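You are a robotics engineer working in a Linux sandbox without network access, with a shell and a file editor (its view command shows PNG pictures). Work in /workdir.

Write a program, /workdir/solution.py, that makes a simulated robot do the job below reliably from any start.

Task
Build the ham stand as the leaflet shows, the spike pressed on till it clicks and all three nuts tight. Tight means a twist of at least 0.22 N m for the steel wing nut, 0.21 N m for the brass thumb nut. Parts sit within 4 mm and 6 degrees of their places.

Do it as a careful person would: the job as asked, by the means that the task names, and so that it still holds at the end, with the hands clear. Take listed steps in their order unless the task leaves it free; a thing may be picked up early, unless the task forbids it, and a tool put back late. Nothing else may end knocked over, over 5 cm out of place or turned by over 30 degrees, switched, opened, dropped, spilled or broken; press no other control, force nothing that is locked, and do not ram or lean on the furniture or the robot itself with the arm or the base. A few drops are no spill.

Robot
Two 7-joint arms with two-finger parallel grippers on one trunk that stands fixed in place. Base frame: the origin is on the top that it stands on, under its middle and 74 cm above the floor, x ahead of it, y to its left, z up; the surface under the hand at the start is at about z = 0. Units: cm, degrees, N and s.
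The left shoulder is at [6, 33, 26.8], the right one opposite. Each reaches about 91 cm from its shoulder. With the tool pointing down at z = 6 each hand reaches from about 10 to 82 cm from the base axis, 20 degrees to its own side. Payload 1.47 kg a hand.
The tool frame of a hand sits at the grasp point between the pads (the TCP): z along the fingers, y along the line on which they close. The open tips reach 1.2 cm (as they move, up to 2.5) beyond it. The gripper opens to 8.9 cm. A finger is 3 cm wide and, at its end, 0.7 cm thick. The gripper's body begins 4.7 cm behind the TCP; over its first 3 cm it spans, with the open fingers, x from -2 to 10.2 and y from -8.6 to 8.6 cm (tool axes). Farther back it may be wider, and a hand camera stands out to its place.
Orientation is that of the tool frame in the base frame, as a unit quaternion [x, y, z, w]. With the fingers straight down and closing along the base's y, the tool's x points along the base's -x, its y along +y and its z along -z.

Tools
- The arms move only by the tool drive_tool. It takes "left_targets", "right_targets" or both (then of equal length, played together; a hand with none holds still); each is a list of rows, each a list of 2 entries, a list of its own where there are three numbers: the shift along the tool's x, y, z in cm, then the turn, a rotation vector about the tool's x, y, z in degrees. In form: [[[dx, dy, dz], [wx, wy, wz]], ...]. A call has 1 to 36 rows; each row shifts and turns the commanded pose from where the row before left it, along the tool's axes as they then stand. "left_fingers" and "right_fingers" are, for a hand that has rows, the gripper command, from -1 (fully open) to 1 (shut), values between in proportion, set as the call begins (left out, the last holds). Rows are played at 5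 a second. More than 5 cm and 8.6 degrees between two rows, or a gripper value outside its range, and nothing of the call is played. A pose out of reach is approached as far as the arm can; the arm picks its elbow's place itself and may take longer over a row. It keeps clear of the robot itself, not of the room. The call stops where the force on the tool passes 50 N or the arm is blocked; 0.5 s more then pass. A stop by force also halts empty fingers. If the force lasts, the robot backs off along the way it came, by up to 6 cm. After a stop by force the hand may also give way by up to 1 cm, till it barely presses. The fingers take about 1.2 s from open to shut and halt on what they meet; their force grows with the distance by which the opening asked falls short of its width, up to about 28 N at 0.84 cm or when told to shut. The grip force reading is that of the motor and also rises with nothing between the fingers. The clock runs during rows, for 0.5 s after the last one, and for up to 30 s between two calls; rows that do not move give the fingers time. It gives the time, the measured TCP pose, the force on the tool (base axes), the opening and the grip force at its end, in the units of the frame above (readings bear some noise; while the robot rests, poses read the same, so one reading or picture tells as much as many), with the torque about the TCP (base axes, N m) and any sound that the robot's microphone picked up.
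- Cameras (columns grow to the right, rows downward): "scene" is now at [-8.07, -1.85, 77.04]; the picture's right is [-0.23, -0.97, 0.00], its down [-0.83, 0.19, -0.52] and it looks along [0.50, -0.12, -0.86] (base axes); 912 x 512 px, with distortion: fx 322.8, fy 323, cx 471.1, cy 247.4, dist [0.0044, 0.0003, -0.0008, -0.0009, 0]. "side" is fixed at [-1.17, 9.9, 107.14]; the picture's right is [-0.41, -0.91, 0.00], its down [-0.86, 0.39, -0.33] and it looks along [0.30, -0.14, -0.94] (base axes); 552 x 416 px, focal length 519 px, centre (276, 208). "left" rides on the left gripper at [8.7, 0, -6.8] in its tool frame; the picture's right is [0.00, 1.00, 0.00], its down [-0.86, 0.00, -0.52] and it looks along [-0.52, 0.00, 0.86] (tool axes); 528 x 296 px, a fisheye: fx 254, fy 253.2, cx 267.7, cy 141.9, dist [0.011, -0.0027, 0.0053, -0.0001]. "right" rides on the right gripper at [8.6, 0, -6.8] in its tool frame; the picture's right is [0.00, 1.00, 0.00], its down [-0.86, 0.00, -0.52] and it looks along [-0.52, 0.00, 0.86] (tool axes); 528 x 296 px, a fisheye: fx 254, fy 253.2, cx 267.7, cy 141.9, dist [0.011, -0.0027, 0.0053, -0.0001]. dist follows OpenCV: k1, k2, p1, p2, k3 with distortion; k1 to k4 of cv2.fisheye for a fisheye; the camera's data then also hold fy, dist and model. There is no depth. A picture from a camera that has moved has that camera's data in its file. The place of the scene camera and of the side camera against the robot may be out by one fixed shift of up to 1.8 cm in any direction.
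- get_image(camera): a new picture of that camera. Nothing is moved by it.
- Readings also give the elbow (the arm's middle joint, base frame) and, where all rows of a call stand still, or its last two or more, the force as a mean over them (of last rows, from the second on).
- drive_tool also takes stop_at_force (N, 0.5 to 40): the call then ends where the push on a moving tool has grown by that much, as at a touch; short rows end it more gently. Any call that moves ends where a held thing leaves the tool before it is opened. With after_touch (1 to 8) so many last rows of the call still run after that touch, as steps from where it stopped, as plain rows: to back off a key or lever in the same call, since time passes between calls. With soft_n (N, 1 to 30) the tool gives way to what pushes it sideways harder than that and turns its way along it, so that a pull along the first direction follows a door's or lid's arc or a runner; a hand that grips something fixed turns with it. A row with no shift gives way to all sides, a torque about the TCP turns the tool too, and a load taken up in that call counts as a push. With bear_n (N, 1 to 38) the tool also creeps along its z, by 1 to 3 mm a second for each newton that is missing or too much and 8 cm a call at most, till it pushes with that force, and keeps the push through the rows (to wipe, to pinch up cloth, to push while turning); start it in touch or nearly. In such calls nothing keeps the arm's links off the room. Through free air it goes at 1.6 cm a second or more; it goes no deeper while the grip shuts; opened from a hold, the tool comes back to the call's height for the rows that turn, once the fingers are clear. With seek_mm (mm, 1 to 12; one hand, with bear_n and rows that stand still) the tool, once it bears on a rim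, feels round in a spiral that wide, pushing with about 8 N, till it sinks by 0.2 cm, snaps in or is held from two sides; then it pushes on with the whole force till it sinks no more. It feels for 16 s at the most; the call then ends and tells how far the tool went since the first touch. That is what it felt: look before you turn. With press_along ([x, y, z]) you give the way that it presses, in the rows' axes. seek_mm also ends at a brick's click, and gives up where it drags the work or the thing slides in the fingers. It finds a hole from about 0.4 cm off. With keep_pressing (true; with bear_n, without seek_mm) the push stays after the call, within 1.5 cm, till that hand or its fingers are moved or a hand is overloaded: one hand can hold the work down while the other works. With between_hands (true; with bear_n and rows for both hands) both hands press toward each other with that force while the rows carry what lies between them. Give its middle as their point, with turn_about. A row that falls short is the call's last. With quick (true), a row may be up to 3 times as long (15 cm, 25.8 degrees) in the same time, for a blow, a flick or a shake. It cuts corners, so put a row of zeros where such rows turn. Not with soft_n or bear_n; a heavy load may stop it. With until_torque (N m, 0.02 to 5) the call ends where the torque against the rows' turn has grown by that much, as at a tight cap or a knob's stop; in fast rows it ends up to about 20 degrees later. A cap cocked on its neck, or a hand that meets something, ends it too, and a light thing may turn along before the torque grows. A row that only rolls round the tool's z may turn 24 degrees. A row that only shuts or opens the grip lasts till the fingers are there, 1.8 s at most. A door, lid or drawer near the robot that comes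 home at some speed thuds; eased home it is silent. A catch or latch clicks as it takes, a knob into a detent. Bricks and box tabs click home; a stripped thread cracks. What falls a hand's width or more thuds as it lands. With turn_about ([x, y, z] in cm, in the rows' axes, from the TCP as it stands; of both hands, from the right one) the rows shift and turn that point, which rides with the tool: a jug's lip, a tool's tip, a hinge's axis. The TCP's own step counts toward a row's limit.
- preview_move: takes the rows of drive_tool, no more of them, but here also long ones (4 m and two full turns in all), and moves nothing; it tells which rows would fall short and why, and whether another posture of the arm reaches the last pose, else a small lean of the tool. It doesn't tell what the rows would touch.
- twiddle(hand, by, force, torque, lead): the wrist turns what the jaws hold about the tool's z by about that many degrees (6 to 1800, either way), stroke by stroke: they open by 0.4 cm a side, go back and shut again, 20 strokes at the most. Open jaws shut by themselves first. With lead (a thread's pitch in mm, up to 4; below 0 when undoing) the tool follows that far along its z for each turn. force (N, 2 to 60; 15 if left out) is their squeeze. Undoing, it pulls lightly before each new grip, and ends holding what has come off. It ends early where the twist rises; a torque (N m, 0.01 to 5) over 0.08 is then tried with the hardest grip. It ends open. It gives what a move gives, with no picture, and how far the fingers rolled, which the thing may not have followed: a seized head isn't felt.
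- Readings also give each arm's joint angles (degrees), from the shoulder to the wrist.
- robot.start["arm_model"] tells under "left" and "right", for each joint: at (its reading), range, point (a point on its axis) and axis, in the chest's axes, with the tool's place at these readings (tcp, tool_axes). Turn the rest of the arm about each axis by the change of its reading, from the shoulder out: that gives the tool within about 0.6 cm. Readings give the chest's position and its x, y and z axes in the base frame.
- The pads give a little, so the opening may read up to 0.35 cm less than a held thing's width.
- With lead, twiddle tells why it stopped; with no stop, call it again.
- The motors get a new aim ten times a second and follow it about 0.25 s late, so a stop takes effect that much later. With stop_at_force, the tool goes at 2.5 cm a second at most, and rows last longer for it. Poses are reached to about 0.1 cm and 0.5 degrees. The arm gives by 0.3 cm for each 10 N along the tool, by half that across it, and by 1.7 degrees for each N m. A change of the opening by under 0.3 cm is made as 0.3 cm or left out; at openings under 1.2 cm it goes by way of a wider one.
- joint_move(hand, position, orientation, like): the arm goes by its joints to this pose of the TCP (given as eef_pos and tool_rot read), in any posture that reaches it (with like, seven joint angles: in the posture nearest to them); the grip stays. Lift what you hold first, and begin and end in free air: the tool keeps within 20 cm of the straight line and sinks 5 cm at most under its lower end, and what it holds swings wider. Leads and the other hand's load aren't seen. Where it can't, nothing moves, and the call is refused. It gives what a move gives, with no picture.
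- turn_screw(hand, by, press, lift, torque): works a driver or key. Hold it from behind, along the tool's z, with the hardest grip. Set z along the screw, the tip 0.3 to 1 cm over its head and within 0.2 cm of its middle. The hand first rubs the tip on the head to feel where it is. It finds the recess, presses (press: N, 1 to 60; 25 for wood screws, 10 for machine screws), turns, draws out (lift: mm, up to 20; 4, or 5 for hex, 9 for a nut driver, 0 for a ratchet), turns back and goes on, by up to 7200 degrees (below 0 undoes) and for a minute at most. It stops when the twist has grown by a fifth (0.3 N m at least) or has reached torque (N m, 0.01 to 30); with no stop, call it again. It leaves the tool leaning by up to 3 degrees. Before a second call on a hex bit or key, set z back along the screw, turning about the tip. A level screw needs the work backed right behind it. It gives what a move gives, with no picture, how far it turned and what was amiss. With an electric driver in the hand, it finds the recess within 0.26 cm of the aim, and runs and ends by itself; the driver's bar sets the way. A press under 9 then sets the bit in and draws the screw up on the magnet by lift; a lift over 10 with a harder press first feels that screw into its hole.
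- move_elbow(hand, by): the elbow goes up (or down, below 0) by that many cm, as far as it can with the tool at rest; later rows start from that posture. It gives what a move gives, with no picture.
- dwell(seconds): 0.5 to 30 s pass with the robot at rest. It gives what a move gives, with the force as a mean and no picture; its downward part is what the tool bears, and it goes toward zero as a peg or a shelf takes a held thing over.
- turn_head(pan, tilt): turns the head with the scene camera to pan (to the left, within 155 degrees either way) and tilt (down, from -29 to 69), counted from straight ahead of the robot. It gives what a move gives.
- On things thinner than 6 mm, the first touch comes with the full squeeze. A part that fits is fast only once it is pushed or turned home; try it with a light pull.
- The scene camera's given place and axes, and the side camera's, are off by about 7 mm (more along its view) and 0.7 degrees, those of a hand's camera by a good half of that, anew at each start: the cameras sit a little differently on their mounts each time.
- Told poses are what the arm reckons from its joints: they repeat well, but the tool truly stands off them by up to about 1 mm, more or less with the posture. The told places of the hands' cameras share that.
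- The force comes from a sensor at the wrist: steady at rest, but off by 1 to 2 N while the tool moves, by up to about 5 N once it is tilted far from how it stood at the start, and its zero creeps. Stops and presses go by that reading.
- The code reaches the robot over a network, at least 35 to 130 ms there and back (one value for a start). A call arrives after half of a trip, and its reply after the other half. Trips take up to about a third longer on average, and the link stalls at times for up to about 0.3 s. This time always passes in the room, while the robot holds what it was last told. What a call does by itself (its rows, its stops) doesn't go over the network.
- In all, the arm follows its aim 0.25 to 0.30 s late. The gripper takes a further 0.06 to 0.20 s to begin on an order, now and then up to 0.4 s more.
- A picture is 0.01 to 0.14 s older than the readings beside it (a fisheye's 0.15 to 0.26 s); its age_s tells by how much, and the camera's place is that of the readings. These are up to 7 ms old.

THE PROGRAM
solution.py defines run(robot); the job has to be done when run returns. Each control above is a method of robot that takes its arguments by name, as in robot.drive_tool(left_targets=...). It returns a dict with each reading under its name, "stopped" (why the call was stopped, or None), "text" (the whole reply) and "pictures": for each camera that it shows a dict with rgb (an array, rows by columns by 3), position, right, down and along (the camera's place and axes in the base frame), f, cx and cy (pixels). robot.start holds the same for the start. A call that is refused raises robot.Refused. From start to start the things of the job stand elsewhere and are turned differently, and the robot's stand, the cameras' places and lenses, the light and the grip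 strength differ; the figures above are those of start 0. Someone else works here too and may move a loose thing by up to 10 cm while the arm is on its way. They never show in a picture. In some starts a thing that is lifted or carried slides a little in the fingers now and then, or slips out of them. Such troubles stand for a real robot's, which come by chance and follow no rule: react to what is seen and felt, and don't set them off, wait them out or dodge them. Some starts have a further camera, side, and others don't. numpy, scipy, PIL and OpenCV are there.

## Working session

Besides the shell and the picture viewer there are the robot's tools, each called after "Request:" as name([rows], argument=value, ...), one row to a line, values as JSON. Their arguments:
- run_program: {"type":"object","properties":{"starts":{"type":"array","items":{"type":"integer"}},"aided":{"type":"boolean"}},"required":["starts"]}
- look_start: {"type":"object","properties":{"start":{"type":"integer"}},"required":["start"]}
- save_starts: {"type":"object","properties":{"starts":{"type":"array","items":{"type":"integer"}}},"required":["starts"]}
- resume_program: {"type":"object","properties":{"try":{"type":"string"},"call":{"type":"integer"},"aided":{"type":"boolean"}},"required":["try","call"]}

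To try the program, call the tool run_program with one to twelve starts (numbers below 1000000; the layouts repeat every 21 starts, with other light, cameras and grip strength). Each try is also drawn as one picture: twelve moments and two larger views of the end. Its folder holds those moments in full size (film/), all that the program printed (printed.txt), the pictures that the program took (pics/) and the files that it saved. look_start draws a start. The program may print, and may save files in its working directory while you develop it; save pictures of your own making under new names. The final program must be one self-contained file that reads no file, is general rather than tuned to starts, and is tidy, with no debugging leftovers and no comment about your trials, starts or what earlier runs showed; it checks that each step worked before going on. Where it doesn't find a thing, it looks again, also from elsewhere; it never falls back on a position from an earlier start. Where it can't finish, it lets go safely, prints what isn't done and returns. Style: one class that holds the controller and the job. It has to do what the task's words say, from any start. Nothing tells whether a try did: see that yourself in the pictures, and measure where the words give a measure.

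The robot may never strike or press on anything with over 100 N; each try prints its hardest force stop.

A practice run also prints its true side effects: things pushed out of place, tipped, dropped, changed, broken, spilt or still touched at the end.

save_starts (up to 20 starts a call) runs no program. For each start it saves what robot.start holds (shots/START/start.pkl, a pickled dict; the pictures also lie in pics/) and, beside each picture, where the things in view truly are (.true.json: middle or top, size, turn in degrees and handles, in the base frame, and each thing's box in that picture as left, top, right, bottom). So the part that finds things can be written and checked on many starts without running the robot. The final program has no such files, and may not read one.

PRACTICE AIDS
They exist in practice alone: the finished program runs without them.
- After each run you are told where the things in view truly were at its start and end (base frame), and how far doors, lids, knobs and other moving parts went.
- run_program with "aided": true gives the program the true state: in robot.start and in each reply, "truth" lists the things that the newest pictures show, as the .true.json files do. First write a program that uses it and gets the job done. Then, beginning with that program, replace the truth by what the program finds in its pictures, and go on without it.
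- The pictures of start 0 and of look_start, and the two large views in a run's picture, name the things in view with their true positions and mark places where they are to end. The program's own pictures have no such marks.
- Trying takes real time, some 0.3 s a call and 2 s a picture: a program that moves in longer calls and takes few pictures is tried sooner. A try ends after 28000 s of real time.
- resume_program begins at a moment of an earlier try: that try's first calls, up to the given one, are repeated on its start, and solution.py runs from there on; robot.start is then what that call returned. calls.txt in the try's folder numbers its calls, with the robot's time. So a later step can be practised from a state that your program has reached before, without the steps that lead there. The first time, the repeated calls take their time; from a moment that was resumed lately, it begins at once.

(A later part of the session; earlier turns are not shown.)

```bash
cd /workdir && cat src/d_arm.py
```

```text
    # ------------------------------------------------------------------ readings

    def call(self, control, **arguments):
        reply = getattr(self.robot, control)(**arguments)
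        self.readings.update(reply)
        self.settled = control == "dwell"
        return reply

    def tool(self, hand):
        return pose(self.readings[hand + "_eef_pos"],
                    Rotation.from_quat(self.readings[hand + "_tool_rot"]).as_matrix())

    def joints(self, hand):
        return np.array(self.readings[hand + "_joint angles"], float)

    def width(self, hand):
        return self.readings[hand + "_width"]

    def force(self, hand):
        return np.array(self.readings[hand + "_ft_force"], float)

    def rest(self, seconds=0.5):
        return self.call("dwell", seconds=seconds)

    # ---------------------------------------------------------------- kinematics

    def read_arm(self, hand):
        """The arm's joint axes, tool and collision balls with all joints at zero."""
        model = self.robot.start["arm_model"][hand]
        chain = pose(self.readings["chest position"], np.array(self.readings["chest axes"]).T)
        points, axes = [], []
        for angle, point, axis in zip(model["at"], np.array(model["point"]), model["axis"]):
            points.append(carry(chain, point[None])[0])
            axes.append(chain[:3, :3] @ unit(axis))
            chain = chain @ pose(point) @ turn(axis, -angle) @ pose(-point)
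        tool = chain @ pose(model["tcp"], np.array(model["tool_axes"]).T)
        mirror = (1, 1 if hand == "right" else -1, 1)
        return Record(points=np.array(points), axes=np.array(axes), tool=tool,
                      limits=np.array(model["range"]).T, shoulder=points[0],
                      link=np.r_[ARM_BALLS[:, 0], [7] * len(HAND_BALLS)].astype(int),
                      balls=np.vstack([points[0] + ARM_BALLS[:, 1:4] * mirror,
                                       carry(tool, HAND_BALLS[:, :3])]),
                      radii=np.r_[ARM_BALLS[:, 4], HAND_BALLS[:, 3]])

    def links(self, hand, joints):
        """For each row of joint angles, how the base and the seven links are moved."""
        arm = self.arms[hand]
        joints = np.radians(np.atleast_2d(joints))
        frames = np.tile(np.eye(4), (8, len(joints), 1, 1))
        for k, (point, axis) in enumerate(zip(arm.points, arm.axes)):
            step = frames[0].copy()
            step[:, :3, :3] = Rotation.from_rotvec(joints[:, k, None] * axis).as_matrix()
            step[:, :3, 3] = point - step[:, :3, :3] @ point
            frames[k + 1] = frames[k] @ step
        return frames

    def tool_at(self, hand, joints):
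        return self.links(hand, joints)[7] @ self.arms[hand].tool

    def balls(self, hand, joints):
        arm = self.arms[hand]
        frames = self.links(hand, joints)[arm.link]
        return np.einsum("bnij,bj->nbi", frames[..., :3, :], np.c_[arm.balls, arm.link * 0 + 1])

    def solve(self, hand, goals, seeds, rounds=25):
        """Joint angles for tool poses, with each seed's third joint kept; NaN where it fails."""
        arm, free = self.arms[hand], [0, 1, 3, 4, 5, 6]
        joints = np.array(seeds, float)
        busy = np.arange(len(joints))
        for _ in range(rounds):
            frames = self.links(hand, joints[busy])
            tools = frames[7] @ arm.tool
            twist = goals[busy, :3, :3] @ tools[:, :3, :3].transpose(0, 2, 1)
            error = np.c_[(goals[busy, :3, 3] - tools[:, :3, 3]) / 30,
                          Rotation.from_matrix(twist).as_rotvec()]
            axes = np.einsum("knij,kj->nki", frames[free][..., :3, :3], arm.axes[free])
            points = np.einsum("knij,kj->nki", frames[free][..., :3, :],
                               np.c_[arm.points[free], np.ones(6)])
            slopes = np.dstack([np.cross(axes, tools[:, None, :3, 3] - points) / 30, axes])
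            step = np.linalg.solve(slopes @ slopes.transpose(0, 2, 1) + 1e-3 * np.eye(6),
                                   slopes @ error[..., None])[..., 0]
            step /= np.maximum(1, np.abs(step).max(axis=1, keepdims=True) / 0.5)
            joints[np.ix_(busy, free)] += np.degrees(step)
            busy = busy[np.linalg.norm(error, axis=1) > 1e-3]
            if not len(busy):
                break
        joints[busy] = np.nan
        middle = arm.limits.mean(axis=0)
        return (joints - middle + 180) % 360 - 180 + middle

    def seeds(self, hand, goals, swivel, flipped):
        """Elbow-up postures that point at the goals; a flipped wrist reaches nearer to the base."""
        arm = self.arms[hand]
        towards = goals[:, :3, 3] - 22 * goals[:, :3, 2] - arm.shoulder
        heading = np.degrees(np.arctan2(towards[:, 1], towards[:, 0])) * arm.axes[0, 2]
        wrist = (150 * np.sign(swivel), -50) if flipped else (0, 65)
        seeds = np.tile([0, 5, swivel, 110, *wrist, 0.0], (len(goals), 1))
        seeds[:, 0] = heading - swivel
        twist = self.tool_at(hand, seeds)[:, :3, :3].transpose(0, 2, 1) @ goals[:, :3, :3]
        roll = np.arctan2(twist[:, 1, 0] - twist[:, 0, 1], twist[:, 0, 0] + twist[:, 1, 1])
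        seeds[:, 6] = np.degrees(roll) * np.sign(arm.axes[6] @ arm.tool[:3, 2])
        return seeds

    # ----------------------------------------------------------------- clearance

    def own_room(self, hand, joints):
        """Least distance of the arm from itself, the trunk and the other arm's column."""
        arm, other = self.arms[hand], self.arms[self.other(hand)]
        balls = self.balls(hand, joints)
        inner, outer, links = arm.link <= 2, arm.link >= 5, slice(len(ARM_BALLS) + 1)
        gaps = (np.linalg.norm(balls[:, inner, None] - balls[:, None, outer], axis=3)
                - arm.radii[inner, None] - arm.radii[outer])
        column = np.linalg.norm((other.balls - other.shoulder)[:, :2], axis=1) < 1.5
        fixed = np.vstack([TRUNK_BALLS[2:], np.c_[other.balls[column], other.radii[column]]])
        return np.min([gaps.min(axis=(1, 2)), self.pillar_room(self.tool_at(hand, joints)),
                       self.ball_gap(balls[:, links], arm.radii[links], fixed)], axis=0)

    def pillar_room(self, tools):
        """How far the gripper, open or shut, keeps from the feet and columns of the robot."""
        outline = np.vstack([self.hand_shape(OPEN).probes[::2], self.hand_shape(OPEN).corners,
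                             self.hand_shape(1.8, fingers).corners])
        pillars = [(0, 0, 0, 4.2, 5), (-2, 0, -0.1, 3.4, 80)]
        for x, y, _ in (arm.shoulder for arm in self.arms.values()):
            pillars += [(x + 1.3, y, 0, 5.4, 6), (x, y, 0, 5.2, 30)]
        room = np.full(len(tools), 8.0)
        for x, y, slant, radius, top in pillars:
            near = np.linalg.norm(tools[:, :2, 3] - (x, y), axis=1) < 28
            xs, ys, zs = np.moveaxis(carry(tools[near], outline), 2, 0)
            gaps = np.maximum(np.hypot(xs - x - slant * zs, ys - y) - radius, zs - top - 1)
            room[near] = np.minimum(room[near], gaps.min(axis=1))
        return room

    @staticmethod
    def ball_gap(balls, radii, others):
        distances = np.linalg.norm(balls[:, :, None] - others[:, :3], axis=3)
        return (distances - radii[:, None] - others[:, 3]).min(axis=(1, 2))

    def arms_gap(self, hand, joints, other_joints):
        """Least distance between the two arms, with room for the other's fingers."""
        other = self.other(hand)
        others = np.vstack([np.c_[self.balls(other, other_joints)[0], self.arms[other].radii],
                            np.r_[self.tool_at(other, other_joints)[0, :3, 3], 6.0]])
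        balls = np.hstack([self.balls(hand, joints), self.tool_at(hand, joints)[:, None, :3, 3]])
        return self.ball_gap(balls, np.r_[self.arms[hand].radii, 3.0], others)

    def obstacles(self, but=()):
        return [thing for thing in self.things if thing.pose is not None
                and thing.hand is None and not any(thing is skipped for skipped in but)]

    def arm_room(self, hand, joints, but=()):
        """Least distance of the arm's links from the table and the things on it."""
        arm = self.arms[hand]
        moving = (arm.link > 1) & (arm.link < 7)
        balls, radii = self.balls(hand, joints)[:, moving], arm.radii[moving]
        gaps = balls[..., 2] - radii
        for thing in self.obstacles(but):
            local = carry(inverse(thing.pose), balls)
            near = np.linalg.norm(local - thing.shape.middle, axis=2) < thing.shape.radius + 12
            depth = np.max([depth_in(body, local[near]) for body in thing.shape.solids], axis=0)
            gaps[near] = np.minimum(gaps[near], -depth - (radii * near)[near])
        return gaps.min(axis=1)

    def room(self, model, poses, things, enough=4.0):
        """Least distance of a model, at each of its poses, from the things."""
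        gaps = np.full(len(poses), float(enough))
        for thing in things:
            local = inverse(thing.pose) @ poses
            middles = carry(local, model.middle[None])[:, 0]
            near = np.flatnonzero(np.linalg.norm(middles - thing.shape.middle, axis=1)
                                  < model.radius + thing.shape.radius + enough)
            for moved, still, frames in ((model, thing.shape, local[near]),
                                         (thing.shape, model, inverse(local[near]))):
                points = carry(frames, moved.probes)
                low, high = still.corners.min(axis=0), still.corners.max(axis=0)
                row, column = np.nonzero(((points > low - enough) & (points < high + enough))
                                         .all(axis=2))
                depth = np.max([depth_in(body, points[row, column]) for body in still.solids],
                               axis=0)
                np.minimum.at(gaps, near[row], -depth)
        return gaps

    @staticmethod
    def height(model, poses):
        """Least distance of a model, at each of its poses, from the table."""
        return carry(poses, model.corners)[..., 2].min(axis=-1)

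    def postures(self, hand, courses, but=()):
        """For each course of tool poses, the best posture at its first pose and what it costs.

        The cost is infinite where the arm cannot follow the course.
        """
        courses = np.asarray(courses)
        low, high = self.arms[hand].limits
        spare = np.array([15, 12, 15, 3, 12, 12, 12])
        shoulder = np.r_[self.arms[self.other(hand)].shoulder + 5 * Z, 16.0][None]
        best, costs = np.zeros((len(courses), 7)), np.full(len(courses), np.inf)
        for swivel, flipped in SWIVELS:
            rows = np.flatnonzero(costs > 1 + abs(swivel) / 60 + 3 * flipped)
            if not len(rows):
                break
            joints = self.seeds(hand, courses[rows, 0], swivel, flipped)
            cost = np.zeros(len(rows))
            for k in range(courses.shape[1]):
                solved = self.solve(hand, courses[rows, k], joints)
                good = ((solved > low + spare) & (solved < high - spare)).all(axis=1)
                if k:
                    good &= (np.abs(solved - joints) < 75).all(axis=1)
                first = (first if k else solved)[good]
                rows, joints, cost = rows[good], solved[good], cost[good]
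                if not len(rows):
                    break
                room = np.minimum(self.own_room(hand, joints), self.arm_room(hand, joints, but))
                slack = (np.minimum(joints - low, high - joints) - spare).min(axis=1)
                crowding = -self.ball_gap(self.balls(hand, joints), self.arms[hand].radii, shoulder)
                cost = np.maximum(cost, np.where(room < 0.3, np.inf, np.clip(5 - room, 0, 5) ** 2 / 5
                                                 + np.clip(crowding, 0, None) / 2
                                                 + np.clip(25 - slack, 0, 25) / 12))
            cost += abs(swivel) / 60 + 3 * flipped
            better = cost < costs[rows]
            best[rows[better]], costs[rows[better]] = first[better], cost[better]
        return best, costs

    # -------------------------------------------------------------------- motion

    @staticmethod
    def other(hand):
        return HANDS[1 - HANDS.index(hand)]

    def load(self, hand):
        return next((thing for thing in self.things if thing.hand == hand), None)

    def hand_shape(self, width, build=gripper):
        key = round(width * 10), build
        if key not in self.grippers:
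            self.grippers[key] = build(key[0] / 10)
        return self.grippers[key]

    def gaps(self, hand, postures):
        """For each posture, the distances that have to be kept on a way through free air."""
        tools, things, load = self.tool_at(hand, postures), self.obstacles(), self.load(hand)
        model = self.hand_shape(self.width(hand))
        gaps = [self.own_room(hand, postures) + 2.5, self.arm_room(hand, postures),
                self.arms_gap(hand, postures, self.joints(self.other(hand))) + 2.5,
                self.room(model, tools, things), self.height(model, tools)]
        if load:
            gaps += [self.room(load.shape, tools @ load.grip, things),
                     self.height(load.shape, tools @ load.grip)]
        return np.array(gaps)

    def way_is_clear(self, hand, start, end):
        """Near its ends, the way between two postures may be as tight as the ends themselves."""
        way = np.linspace(start, end, int(np.abs(end - start).max() / 2) + 3)
        gaps = self.gaps(hand, way)
        ease = np.clip(1.3 - np.abs(way - way[[0, -1], None]).max(axis=2) / 12, 0, 1)
        allowance = np.clip(BERTH + 0.3 - gaps[:, [0, -1], None], 0, None) * ease
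        return (gaps + allowance.max(axis=1)).min() > BERTH

    def raised(self, hand, joints):
        """Postures with the tool drawn back or lifted and, higher up, also made upright."""
        tool = self.tool_at(hand, joints)[0]
        lean = np.cross(tool[:3, 2], -Z)
        upright = pose(tool[:3, 3], turn(lean + 1e-9, np.degrees(np.arccos(
            np.clip(-tool[2, 2], -1, 1))))[:3, :3] @ tool[:3, :3])
        inward = unit((self.arms[hand].shoulder - tool[:3, 3]) * (1, 1, 0))
        goals = [goal for by in (5, 10, 16) for goal in (shift(z=by) @ tool, tool @ shift(z=-by))]
        goals += [pose(back * inward + Z * max(level - tool[2, 3], 0)) @ start
                  for start in (tool, upright) for level in (24, 38, 52) for back in (0, 12, -10)]
        solved = self.solve(hand, np.array(goals), np.tile(joints, (len(goals), 1)))
        low, high = self.arms[hand].limits
        good = ((solved > low + 3) & (solved < high - 3) & (np.abs(solved - joints) < 100))
        solved = np.vstack([joints, np.unique(solved[good.all(axis=1)].round(1), axis=0)])
        gaps = self.gaps(hand, solved)
        return solved[(gaps > np.minimum(gaps[:, :1] - 0.2, BERTH)).all(axis=0)]

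    def route(self, hand, goal):
        """The shortest clear chain of postures to the goal, by way of raised ones if need be."""
        start = self.joints(hand)
        high = [np.r_[joints[0] + joints[2], PARKED[1:6], joints[6]] for joints in (start, goal)]
        stops = np.vstack([self.raised(hand, start), high, self.raised(hand, goal)[::-1]])
        changes = np.abs(stops[:, None] - stops)
        costs = changes.max(axis=2) + 0.2 * changes.sum(axis=2) + 40
        cleared = set()
        for _ in range(250):
            _, before = dijkstra(costs, indices=0, return_predecessors=True)
            chain = [len(stops) - 1]
            while chain[0] > 0:
                chain.insert(0, before[chain[0]])
            if chain[0] < 0:
                break
            for leg in set(zip(chain, chain[1:])) - cleared:
                if not self.way_is_clear(hand, *stops[list(leg)]):
                    costs[leg] = costs[leg[::-1]] = np.inf
                    break
                cleared.add(leg)
            else:
                return stops[chain[1:]]
        return None

    def travel(self, hand, goal):
        """Takes the arm to a posture by its joints, the other arm giving way."""
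        self.make_way(hand, goal)
        route = self.route(hand, goal)
        if route is None:
            raise RuntimeError(f"no clear way for the {hand} arm")
        for end in route:
            start = self.joints(hand)
            change = np.abs(end - start)
            if change.max() < 0.5:
                continue
            legs = int(max(change[:6].max() / 70, change[6] / 170)) + 1
            for joints in np.linspace(start, end, legs + 1)[1:]:
                tool = self.tool_at(hand, joints)[0]
                try:
                    reply = self.call("joint_move", hand=hand, position=tool[:3, 3].tolist(),
                                      orientation=Rotation.from_matrix(tool[:3, :3]).as_quat()
                                      .tolist(), like=joints.tolist())
                except self.robot.Refused as refusal:
                    raise RuntimeError(f"the {hand} arm cannot go there: {refusal}")
                if reply["stopped"]:
                    raise RuntimeError(f"the {hand} arm was stopped: {reply['stopped']}")

    def make_way(self, hand, goal):
        """Parks the other arm, turned away, if it stands near the way to this posture."""
        other = self.other(hand)
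        way = np.linspace(self.joints(hand), goal, 12)
        now = self.joints(other)
        if self.parking or self.arms_gap(hand, way, now).min() > 9:
            return
        parks = [np.r_[heading, PARKED[1:6]] for heading in (-70, -40, -100, -10)]
        parks += [np.r_[shoulder, 10, -45 - shoulder, 95, 0, 95] for shoulder in (50, 85, 115)]
        park = max((np.r_[joints, np.clip(now[6], -90, 90)] for joints in parks), key=lambda joints:
                   min(self.arms_gap(hand, way, joints).min(), 12) - np.abs(joints - now).max() / 100)
        self.parking = True
        try:
            self.travel(other, park)
        finally:
            self.parking = False

    def rows(self, hand, goal, step):
        """The rows that drive the tool straight to a pose."""
        start = self.tool(hand)
        distance, angle = gap_between(start, goal)
        count = int(max(distance / step, angle / 8)) + 1
        spin = turn_between(start, goal) / count
        rows, axes = [], start[:3, :3]
        for _ in range(count):
            rows.append([(axes.T @ (goal[:3, 3] - start[:3, 3]) / count).tolist(), spin.tolist()])
            axes = axes @ Rotation.from_rotvec(spin, degrees=True).as_matrix()
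        return rows

    def can_move(self, hand, goal):
        """Asks the robot whether it can drive straight to a pose; if not, the pose is barred."""
        reply = self.robot.preview_move(**{hand + "_targets": self.rows(hand, goal, 2.0)})
        if "fall short" in reply["text"]:
            self.barred.append((hand, goal))
            print("  barred", reply["text"])
        return "fall short" not in reply["text"]

    def move(self, hand, goal, step=3.0, **options):
        """Drives the tool straight to a pose; tells whether the call was stopped."""
        rows = self.rows(hand, goal, step)
        for first in range(0, len(rows), 36):
            reply = self.call("drive_tool", **{hand + "_targets": rows[first:first + 36]},
                              **options)
            if reply["stopped"]:
                return True
        return False

    def set_opening(self, hand, width):
        command = float(np.clip(1 - 2 * width / OPEN, -1, 1))
        self.call("drive_tool", **{hand + "_targets": [STILL], hand + "_fingers": command})
```

```bash
cd /workdir && cat src/e_vision.py src/f_plan.py
```

```text
    # -------------------------------------------------------------------- seeing

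    def look(self, hand):
        """Takes a picture with this hand's camera, and notes where the robot then stands."""
        if not self.settled:
            self.rest()
        lens = self.robot.get_image(camera=hand)["pictures"][hand]
        axes = Rotation.from_matrix(np.c_[lens["right"], lens["down"], lens["along"]]).as_matrix()
        screens, balls = [], [TRUNK_BALLS]
        for side in HANDS:
            arm, load = self.arms[side], self.load(side)
            grip = self.hand_shape(self.width(side), fingers if side == hand else gripper)
            screens += [(None, grip, self.tool(side))]
            screens += [(load, load.shape, self.tool(side) @ load.grip)] if load else []
            shown = arm.link < (6 if side == hand else 8)
            balls.append(np.c_[self.balls(side, self.joints(side))[0], arm.radii + 1][shown])
        return Record(hand=hand, tool=self.tool(hand), told=pose(lens["position"], axes), lens=lens,
                      image=lens["rgb"].astype(np.float32), maps=material_maps(lens["rgb"]),
                      screens=screens, balls=np.vstack(balls), shades=[])

    def eye(self, view):
        return view.told @ self.mounts[view.hand]

    def project(self, view, points):
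        eye = self.eye(view)
        return pixels(view.lens, (points - eye[:3, 3]) @ eye[:3, :3])

    def behind_robot(self, view, points, but=None, margin=0.15):
        eye = self.eye(view)[:3, 3]
        rays, centres = points - eye, view.balls[:, :3] - eye
        lengths, along = (rays ** 2).sum(axis=1, keepdims=True), rays @ centres.T
        nearest = np.clip(along / lengths, 0, 1)
        hidden = (nearest ** 2 * lengths - 2 * nearest * along + (centres ** 2).sum(axis=1)
                  < view.balls[:, 3] ** 2).any(axis=1)
        for owner, model, at in view.screens:
            if owner is None or owner is not but:
                hidden |= self.behind(view, model, at, points, margin)
        return hidden

    def behind(self, view, model, at, points, margin):
        local = carry(inverse(at), np.vstack([self.eye(view)[:3, 3], points]))
        return shadowed(model, local[0], local[1:], margin)

    def in_sight(self, view, points, but=None):
        """Which points the picture shows, given the robot and all things but this one."""
        places = self.project(view, points) - (view.lens["cx"], view.lens["cy"])
        seen = (np.abs(places) < np.array(view.image.shape[1::-1]) / 2 - 14).all(axis=1)
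        seen &= np.linalg.norm(places, axis=1) < 1.05 * view.lens["f"]
        seen &= ~self.behind_robot(view, points, but)
        for thing in self.obstacles([but]):
            seen &= ~self.behind(view, thing.shape, thing.pose, points, 0.06)
        return seen

    def open_edges(self, view, thing, at):
        """The points on a thing's edges that a picture would show, were the thing there."""
        model = thing.shape
        eye = carry(inverse(at), self.eye(view)[None, :3, 3])[0]
        facing = (model.normals * unit(eye - model.points)[:, None]).sum(axis=2)
        chosen = np.flatnonzero((facing.max(axis=1) > 0.02)
                                & (model.sharp | (facing.min(axis=1) < 0.02)))
        chosen = chosen[~shadowed(model, eye, model.points[chosen], -0.02)]
        return chosen[self.in_sight(view, carry(at, model.points[chosen]), thing)]

    def edge_misses(self, view, thing, at, chosen, window):
        """Per edge point: its place, pixels missed, their change per cm moved, and clearness."""
        points = carry(at, thing.shape.points[chosen])
        places = self.project(view, points)
        slopes = (self.project(view, points[:, None] + 0.01 * np.eye(3)) - places[:, None]) / 0.01
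        along = unit(np.einsum("ni,nij->nj", thing.shape.tangents[chosen] @ at[:3, :3].T, slopes))
        across = along[:, ::-1] * (-1, 1)
        misses, clearness = nearest_edges(view.image, places, across, window)
        return points, misses, np.einsum("nij,nj->ni", slopes, across), clearness

    def fit(self, thing, at, views, spread, windows=(4, 3, 2, 2, 1.5), axes=np.eye(3), mount=False):
        """Moves a thing's model until its edges lie on those in the pictures.

        Spread is how far, along and about the axes, it may well be off. With mount, the camera's
        seat on the hand is fitted too. Gives the pose and the share of the edges that were found.
        """
        hand = views[0].hand
        spread = np.r_[spread[:3], np.radians(spread[3:]), MOUNT_SPREAD if mount else [1e-6] * 6,
                       np.repeat([0.025 if mount or view.hand in self.calibrated else 0.6
                                  for view in views], 3)]
        total, found = np.zeros(len(spread)), 0.0
        for window in windows:
            pivot = carry(at, thing.shape.middle[None])[0]
            rows, misses, clearness = [], [], []
            for k, view in enumerate(views):
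                chosen = self.open_edges(view, thing, at)
                if not len(chosen):
                    continue
                jitter, eye = slice(12 + 3 * k, 15 + 3 * k), self.eye(view)
                points, missed, slopes, clear = self.edge_misses(
                    view, thing, pose(total[jitter]) @ at, chosen, window)
                row = np.zeros((len(chosen), len(spread)))
                row[:, :12] = np.c_[slopes @ axes, np.cross(points - pivot, slopes) @ axes,
                                    -slopes @ eye[:3, :3],
                                    -np.cross(points - eye[:3, 3], slopes) @ eye[:3, :3]]
                row[:, jitter] = slopes
                rows.append(row), misses.append(missed), clearness.append(clear)
            if not rows:
                return at, 0.0
            rows, misses, clearness = map(np.concatenate, (rows, misses, clearness))
            step = np.zeros(len(spread))
            for k in range(8):
                left = misses - rows @ step
                weights = clearness / (1 + (left / (window * max(0.2, 0.8 - 0.2 * k))) ** 2) / 0.4
                step = np.linalg.solve((rows.T * weights) @ rows + np.diag(spread ** -2),
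                                       (rows.T * weights) @ misses - total / spread ** 2)
            total += step
            at = nudged(pose(pivot), np.r_[axes @ step[:3], axes @ step[3:6]]) @ pose(-pivot) @ at
            self.mounts[hand] = self.mounts[hand] @ nudged(np.eye(4), step[6:12] * mount)
            found = np.mean(np.minimum(2 * clearness, 1) * (np.abs(misses - rows @ step) < 0.8))
        return at, found

    def outline(self, view, kind, at):
        """Points that have to show a part's colour, and points just beside it that must not."""
        model = kind.shape
        eye = carry(inverse(at), self.eye(view)[None, :3, 3])[0]
        rays = unit(model.skin - eye)
        slant = (rays * model.facing).sum(axis=1)
        shown = (slant < -0.15) & ~shadowed(model, eye, model.skin, -0.03)
        if kind.colour == "steel":  # it is bright only where it mirrors what is above the table
            shown &= (rays - 2 * slant[:, None] * model.facing) @ at[2, :3] > 0.15
        margin = max(0.3, 2.5 * np.linalg.norm(eye - model.middle) / view.lens["f"])
        some = slice(None, None, len(model.points) // 150 + 1)
        aside = margin * unit(np.cross(model.points[some] - eye, model.tangents[some]))
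        beside = np.vstack([model.points[some] + aside, model.points[some] - aside])
        beside = beside[~shadowed(model, eye, 3 * beside - 2 * eye, 0.6 * margin)]
        return carry(at, model.skin[shown]), carry(at, beside)

    def likeness(self, thing, at, view):
        """How well a picture shows the thing at this pose, and what share of it could be seen."""
        inside, beside = self.outline(view, thing.kind, at)
        seen = self.in_sight(view, inside, thing)
        if not seen.any():
            return 0.0, 0.0
        on, off = (sample(view.maps[thing.kind.colour], self.project(view, points)[None])[0]
                   for points in (inside, beside))
        return on[seen].mean() - (off * self.in_sight(view, beside, thing)).mean(), seen.mean()

    def ground(self, view):
        """Points at table height behind every third pixel."""
        height, width = view.image.shape[:2]
        eye = self.eye(view)
        rays = sight_lines(view.lens, np.dstack(np.meshgrid(np.arange(1, width, 3),
                                                            np.arange(1, height, 3))))
        rays = rays @ eye[:3, :3].T
        return eye[:3, 3] + rays * eye[2, 3] / np.maximum(-rays[..., 2:], 0.1)

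    def unexplained(self, view, but=None):
        """A mask of the table's pixels that neither the robot nor a known thing covers."""
        ground = self.ground(view)
        points = ground.reshape(-1, 3)
        if not view.shades:
            view.shades.append((None, self.behind_robot(view, points, margin=0.4)))
        covered = view.shades[0][1] | (self.inland(points) < 1.5)
        for thing in self.obstacles([but]):
            shade = next((shade for at, shade in view.shades if at is thing.pose), None)
            if shade is None:
                shade = self.behind(view, thing.shape, thing.pose, points, 0.3)
                view.shades.append((thing.pose, shade))
            covered |= shade
        return cv2.resize(1 - covered.reshape(ground.shape[:2]).astype(np.float32),
                          view.image.shape[1::-1])

    def likely_spots(self, kind, rest, layers, area):
        """The places in an area (corner, corner) where the pictures agree on a part's colour."""
        step = np.clip(kind.shape.radius / 5, 0.4, 2)
        skin = carry(rest, kind.shape.skin)[kind.shape.facing @ rest[2, :3] > -0.3]
        height = skin[:, 2].max() if kind.colour == "steel" else skin[:, 2].mean()
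        grid = np.dstack(np.broadcast_arrays(
            *np.meshgrid(*[np.arange(low, high, step) for low, high in zip(*area)]), height))
        sums = sum(sample(layer, self.project(view, grid)) for view, layer in layers)
        heat = cv2.GaussianBlur(sums[..., 0] / (sums[..., 1] + 0.7) * (self.inland(grid) > 1),
                                (0, 0), kind.shape.radius / step / 3)
        peaks = (heat == cv2.dilate(heat, np.ones((9, 9)))) & (heat > 0.04)
        return grid[peaks][np.argsort(-heat[peaks])[:8]] * (1, 1, 0)

    def best_poses(self, kind, rest, layers, spot):
        """Tries a part's outline at places and turns round a spot; gives two scores and poses."""
        def scores(centre, yaws, reach):
            offsets = np.array([(x, y, 0) for x in range(-3, 4) for y in range(-3, 4)]) * reach / 3
            sums = np.zeros((len(yaws), len(offsets), 2))
            for row, yaw in zip(sums, yaws):
                for view, layer in layers:
                    inside, beside = self.outline(view, kind, pose(centre) @ turn(Z, yaw) @ rest)
                    if len(inside):
                        on, off = (sample(layer, self.project(view, points + offsets[:, None]))
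                                   .mean(axis=1) for points in (inside, beside))
                        row += on - off * (1, 0)
            table = sums[..., 0] / (sums[..., 1] + 0.25)
            return sorted(zip(table.max(axis=1), yaws, centre + offsets[table.argmax(axis=1)]),
                          key=lambda trial: -trial[0])

        full = 360 / len(kind.symmetries) if rest[2, 2] ** 2 > 0.99 else 360
        reach = max(kind.shape.radius / 2, 1.2)
        coarse = scores(spot, np.arange(0, full, 15.0), reach)
        turned = [trial for trial in coarse if 60 < (trial[1] - coarse[0][1]) % full < full - 60]
        found = []
        for score, yaw, centre in coarse[:1] + turned[:1]:
            for k in range(1, 4) if score > 0.12 else ():
                score, yaw, centre = scores(centre, yaw + np.array([-15, 0, 15]) / 2 ** k,
                                            reach / 2.5 ** k)[0]
            found.append((score, pose(centre) @ turn(Z, yaw) @ rest))
        return found

    def sightings(self, thing, views, rests, area=TABLE_AREA):
        """What the pictures show that could be this thing, resting: merits and poses, best first."""
        kind, found = thing.kind, []
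        layers = [(view, np.dstack([view.maps[kind.colour] * mask, mask]))
                  for view in views for mask in [self.unexplained(view, thing)]]
        for rest in rests:
            for spot in self.likely_spots(kind, rest, layers, area):
                middle = spot + carry(rest, kind.shape.middle[None])[0]
                around = middle + circle(kind.shape.radius / 2, 0, sides=8)
                best = sorted(layers, key=lambda pair: -sample(
                    pair[1], self.project(pair[0], around)[None])[..., 1].mean()
                    / np.linalg.norm(self.eye(pair[0])[:3, 3] - middle))[:4]
                for score, at in self.best_poses(kind, rest, best, spot):
                    if score > 0.2:
                        at, edges = self.fit(thing, at, [view for view, _ in best], RESTING,
                                             (7, 5, 3, 2) if kind.shape.radius > 15 else (3, 2, 2))
                        found.append((np.sqrt(score * edges), at))
        return sorted(found, key=lambda sighting: -sighting[0])

    def find_table(self, views):
        """The table's top as the smallest rectangle round the blue that the pictures show."""
        self.table, points = Record(pose=np.eye(4), half=np.array([150, 150])), []
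        for view in views:
            ground = self.ground(view)
            blue = cv2.erode(view.maps["table"], np.ones((7, 7)))[1::3, 1::3] > 0.7
            near = np.linalg.norm(ground - self.eye(view)[:3, 3], axis=2) < 85
            points.append(ground[blue & near & (self.unexplained(view)[1::3, 1::3] > 0.9)])
        middle, size, angle = cv2.minAreaRect(np.vstack(points)[:, :2].astype(np.float32))
        self.table = Record(pose=shift(*middle) @ turn(Z, angle), half=np.array(size) / 2)

    def inland(self, points):
        """How far points lie from the table's edge."""
        local = carry(inverse(self.table.pose), points)[..., :2]
        return (self.table.half - np.abs(local)).min(axis=-1).astype(np.float32)

    # ------------------------------------------------------------------ planning

    def leans(self, tools, width, weight):
        """The cost of these tool poses' lean; infinite where the hand would touch the table."""
        lean = np.degrees(np.arccos(np.clip(-tools[..., 2, 2], -1, 1)))
        costs = np.where(lean < 76, lean * weight, np.inf)
        upright = np.isfinite(costs)
        costs[upright] += np.where(self.height(self.hand_shape(width), tools[upright]) > 0.22,
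                                   0, np.inf)
        return costs

    def efforts(self, hand, thing, tools, width, rise, loaded, sweep=0):
        """What it costs to take or put a thing at these tool poses, and the postures to start from.

        The empty hand comes or goes along its fingers, the loaded one straight up or down by rise.
        With sweep, the tool also rolls by that much either way.
        """
        things = self.obstacles([thing])
        fixed = [other for other in things if other.host or other is self.board]
        loose = [other for other in things if not (other.host or other is self.board)]
        wide, shut = self.hand_shape(min(width + GAPE, OPEN)), self.hand_shape(width)
        rolls = [tools @ turn(Z, angle) for angle in range(-sweep, sweep + 1, 45)]
        stages = [(shut, shift(z=rise * share) @ tools) for share in (0, 0.3, 0.6, 1)]
        stages += [(wide, poses) for poses in rolls + [tools @ shift(z=-by) for by in (2, 4, HOVER)]]
        costs = np.zeros(len(tools))
        for model, poses in stages:
            rows = np.flatnonzero(np.isfinite(costs))
            room = self.room(model, poses[rows], loose, 1.6)
            clear = (room > 0.35) & (self.room(model, poses[rows], fixed, 0.3) > 0.22)
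            costs[rows] = np.where(clear, np.maximum(costs[rows], 2 * (1.6 - room)), np.inf)
        ends = [tools @ shift(z=-HOVER), shift(z=rise) @ tools][::-1 if loaded else 1]
        courses = np.stack([ends[0], tools, ends[1]] + (
            rolls[len(rolls) // 2::-1] + rolls[1:] if sweep else []), axis=1)
        rows, joints = np.flatnonzero(np.isfinite(costs)), np.zeros((len(tools), 7))
        joints[rows], strain = self.postures(hand, courses[rows], [thing])
        costs[rows] += strain
        return costs, joints

    def cheapest(self, hand, thing, tools, costs, *work):
        """For each row of tool poses: the least cost, its column and the posture to start from."""
        wrists = tools[..., :3, 3] - 22 * tools[..., :3, 2]
        outward = wrists - self.arms[hand].shoulder
        stretch = np.linalg.norm(outward, axis=-1)
        costs = np.where(stretch < 73, costs, np.inf)
        for side, barred in self.barred:
            unlike = np.linalg.norm((tools - barred) * (7, 7, 7, 0.3), axis=(-1, -2))
            costs[(unlike < 2) & (side == hand)] = np.inf
        guesses = (costs + np.clip(np.abs(stretch - 46) - 12, 0, None) / 6
                   + 3 * np.abs((unit(outward)[..., :2] * tools[..., :2, 2]).sum(axis=-1)))
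        tried = np.isfinite(costs) & (guesses.argsort(axis=1).argsort(axis=1)
                                      < max(4, 480 // len(tools)))
        totals, joints = np.full(costs.shape, np.inf), np.zeros(costs.shape + (7,))
        totals[tried], joints[tried] = self.efforts(hand, thing, tools[tried], *work)
        best = np.arange(len(tools)), (totals + costs).argmin(axis=1)
        return (totals + costs)[best], best[1], joints[best]

    def plan(self, thing, frames, frame_costs, stances, rise, screwing=False):
        """The best hand and hold to take a thing to a frame; None if there is no way.

        The frames differ only in place and heading. A stance is a cost and a pose in such a frame.
        """
        best, kind = Record(cost=np.inf), thing.kind
        for grip in kind.grips[:1 if screwing else None]:
            picks = (thing.pose @ kind.symmetries) @ grip.tools[:, None]
            pick_costs = self.leans(picks, grip.width, 1 / 30)
            own = grip.costs + np.where(screwing & (np.abs(grip.tools[:, :2, 2:]).max(axis=(1, 2))
                                                    > 0.01), np.inf, 0)
            own = np.array([own + cost + self.leans(frames[0] @ stance @ grip.tools, grip.width,
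                                                    1 / 30) for cost, stance in stances])
            guesses = (own + pick_costs.min(axis=1)).ravel()
            order = np.argsort(guesses)[:np.isfinite(guesses).sum()]
            wide = self.hand_shape(min(grip.width + GAPE, OPEN))
            for batch in np.split(order, [12, 36, 84, 180, 372, 756, 1200])[:-1]:
                if not len(batch) or guesses[batch[0]] + frame_costs.min() + 0.7 > best.cost:
                    break
                stance, hold = np.divmod(batch, len(grip.tools))
                free = self.room(wide, thing.pose @ grip.tools[hold], [thing], 0.4) > 0.3
                for hand in HANDS if free.any() else ():
                    costs, _, starts = self.cheapest(hand, thing, picks[hold], np.where(
                        free[:, None], pick_costs[hold], np.inf), grip.width, LIFT, False)
                    goals = frames @ np.array([stances[k][1] for k in stance])[:, None]
                    costs, frame, ends = self.cheapest(
                        hand, thing, goals @ grip.tools[hold][:, None],
                        (costs + own[stance, hold])[:, None] + frame_costs,
                        grip.width, rise, True, 90 * screwing)
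                    k = costs.argmin()
                    if costs[k] < best.cost:
                        best = Record(cost=costs[k], hand=hand, start=starts[k], end=ends[k],
                                      tool=grip.tools[hold[k]], width=grip.width,
                                      goal=goals[k, frame[k]])
        return best if np.isfinite(best.cost) else None

    def plan_seating(self, thing, seat):
        kind = thing.kind
        turns = SPACER.symmetries if kind.pitch else kind.symmetries
        return self.plan(thing, seat @ turns, np.zeros(len(turns)), [(0, np.eye(4))],
                         kind.entry + 2.5, kind.pitch > 0)

    def plan_staging(self, thing, seat):
        """A way to put a thing down, upright if it can be, where a hand can take it to its seat."""
        kind = thing.kind
        spots = np.array([(x, y, 0) for x in range(14, 62, 4) for y in range(-60, 61, 4)], float)
        frames = np.array([pose(spot) for spot in spots])
        room = self.room(shape([lathe([(kind.shape.radius, 0), (kind.shape.radius, 9)], sides=8)],
                               spacing=0.6), frames, self.obstacles([thing]), 9)
        hand = min(HANDS, key=lambda side: np.linalg.norm(self.arms[side].shoulder - seat[:3, 3]))
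        reach = np.linalg.norm((spots - self.arms[hand].shoulder)[:, :2], axis=1)
        costs = (9 - room) / 3 + np.clip(np.abs(reach - 42) - 12, 0, None) / 3
        costs += np.linalg.norm(spots - thing.pose[:3, 3], axis=1) / 60
        good = (room > 2.5) & (self.inland(spots) > kind.shape.radius + 8)
        headings = np.array([turn(Z, angle) for angle in range(0, 360, 45)])
        frames = (frames[good, None] @ headings).reshape(-1, 4, 4)
        costs, stances = np.repeat(costs[good], len(headings)), [(0, np.eye(4))]
        if thing.pose[2, 2] < 0.9 and kind in (SPIKE, WING_NUT):
            for angle in (15, 20, 25, -15, -20, -25):
                tipped = turn(Y, angle)
                stances.append(((angle / 14) ** 2,
                                shift(z=-self.height(kind.shape, tipped)) @ tipped))
        as_it_lies = [(0, pose(-thing.pose[:3, 3] * (1, 1, 0)) @ thing.pose)]
        return (self.plan(thing, frames, costs, stances, LIFT)
                or self.plan(thing, frames, costs, as_it_lies, LIFT))
```

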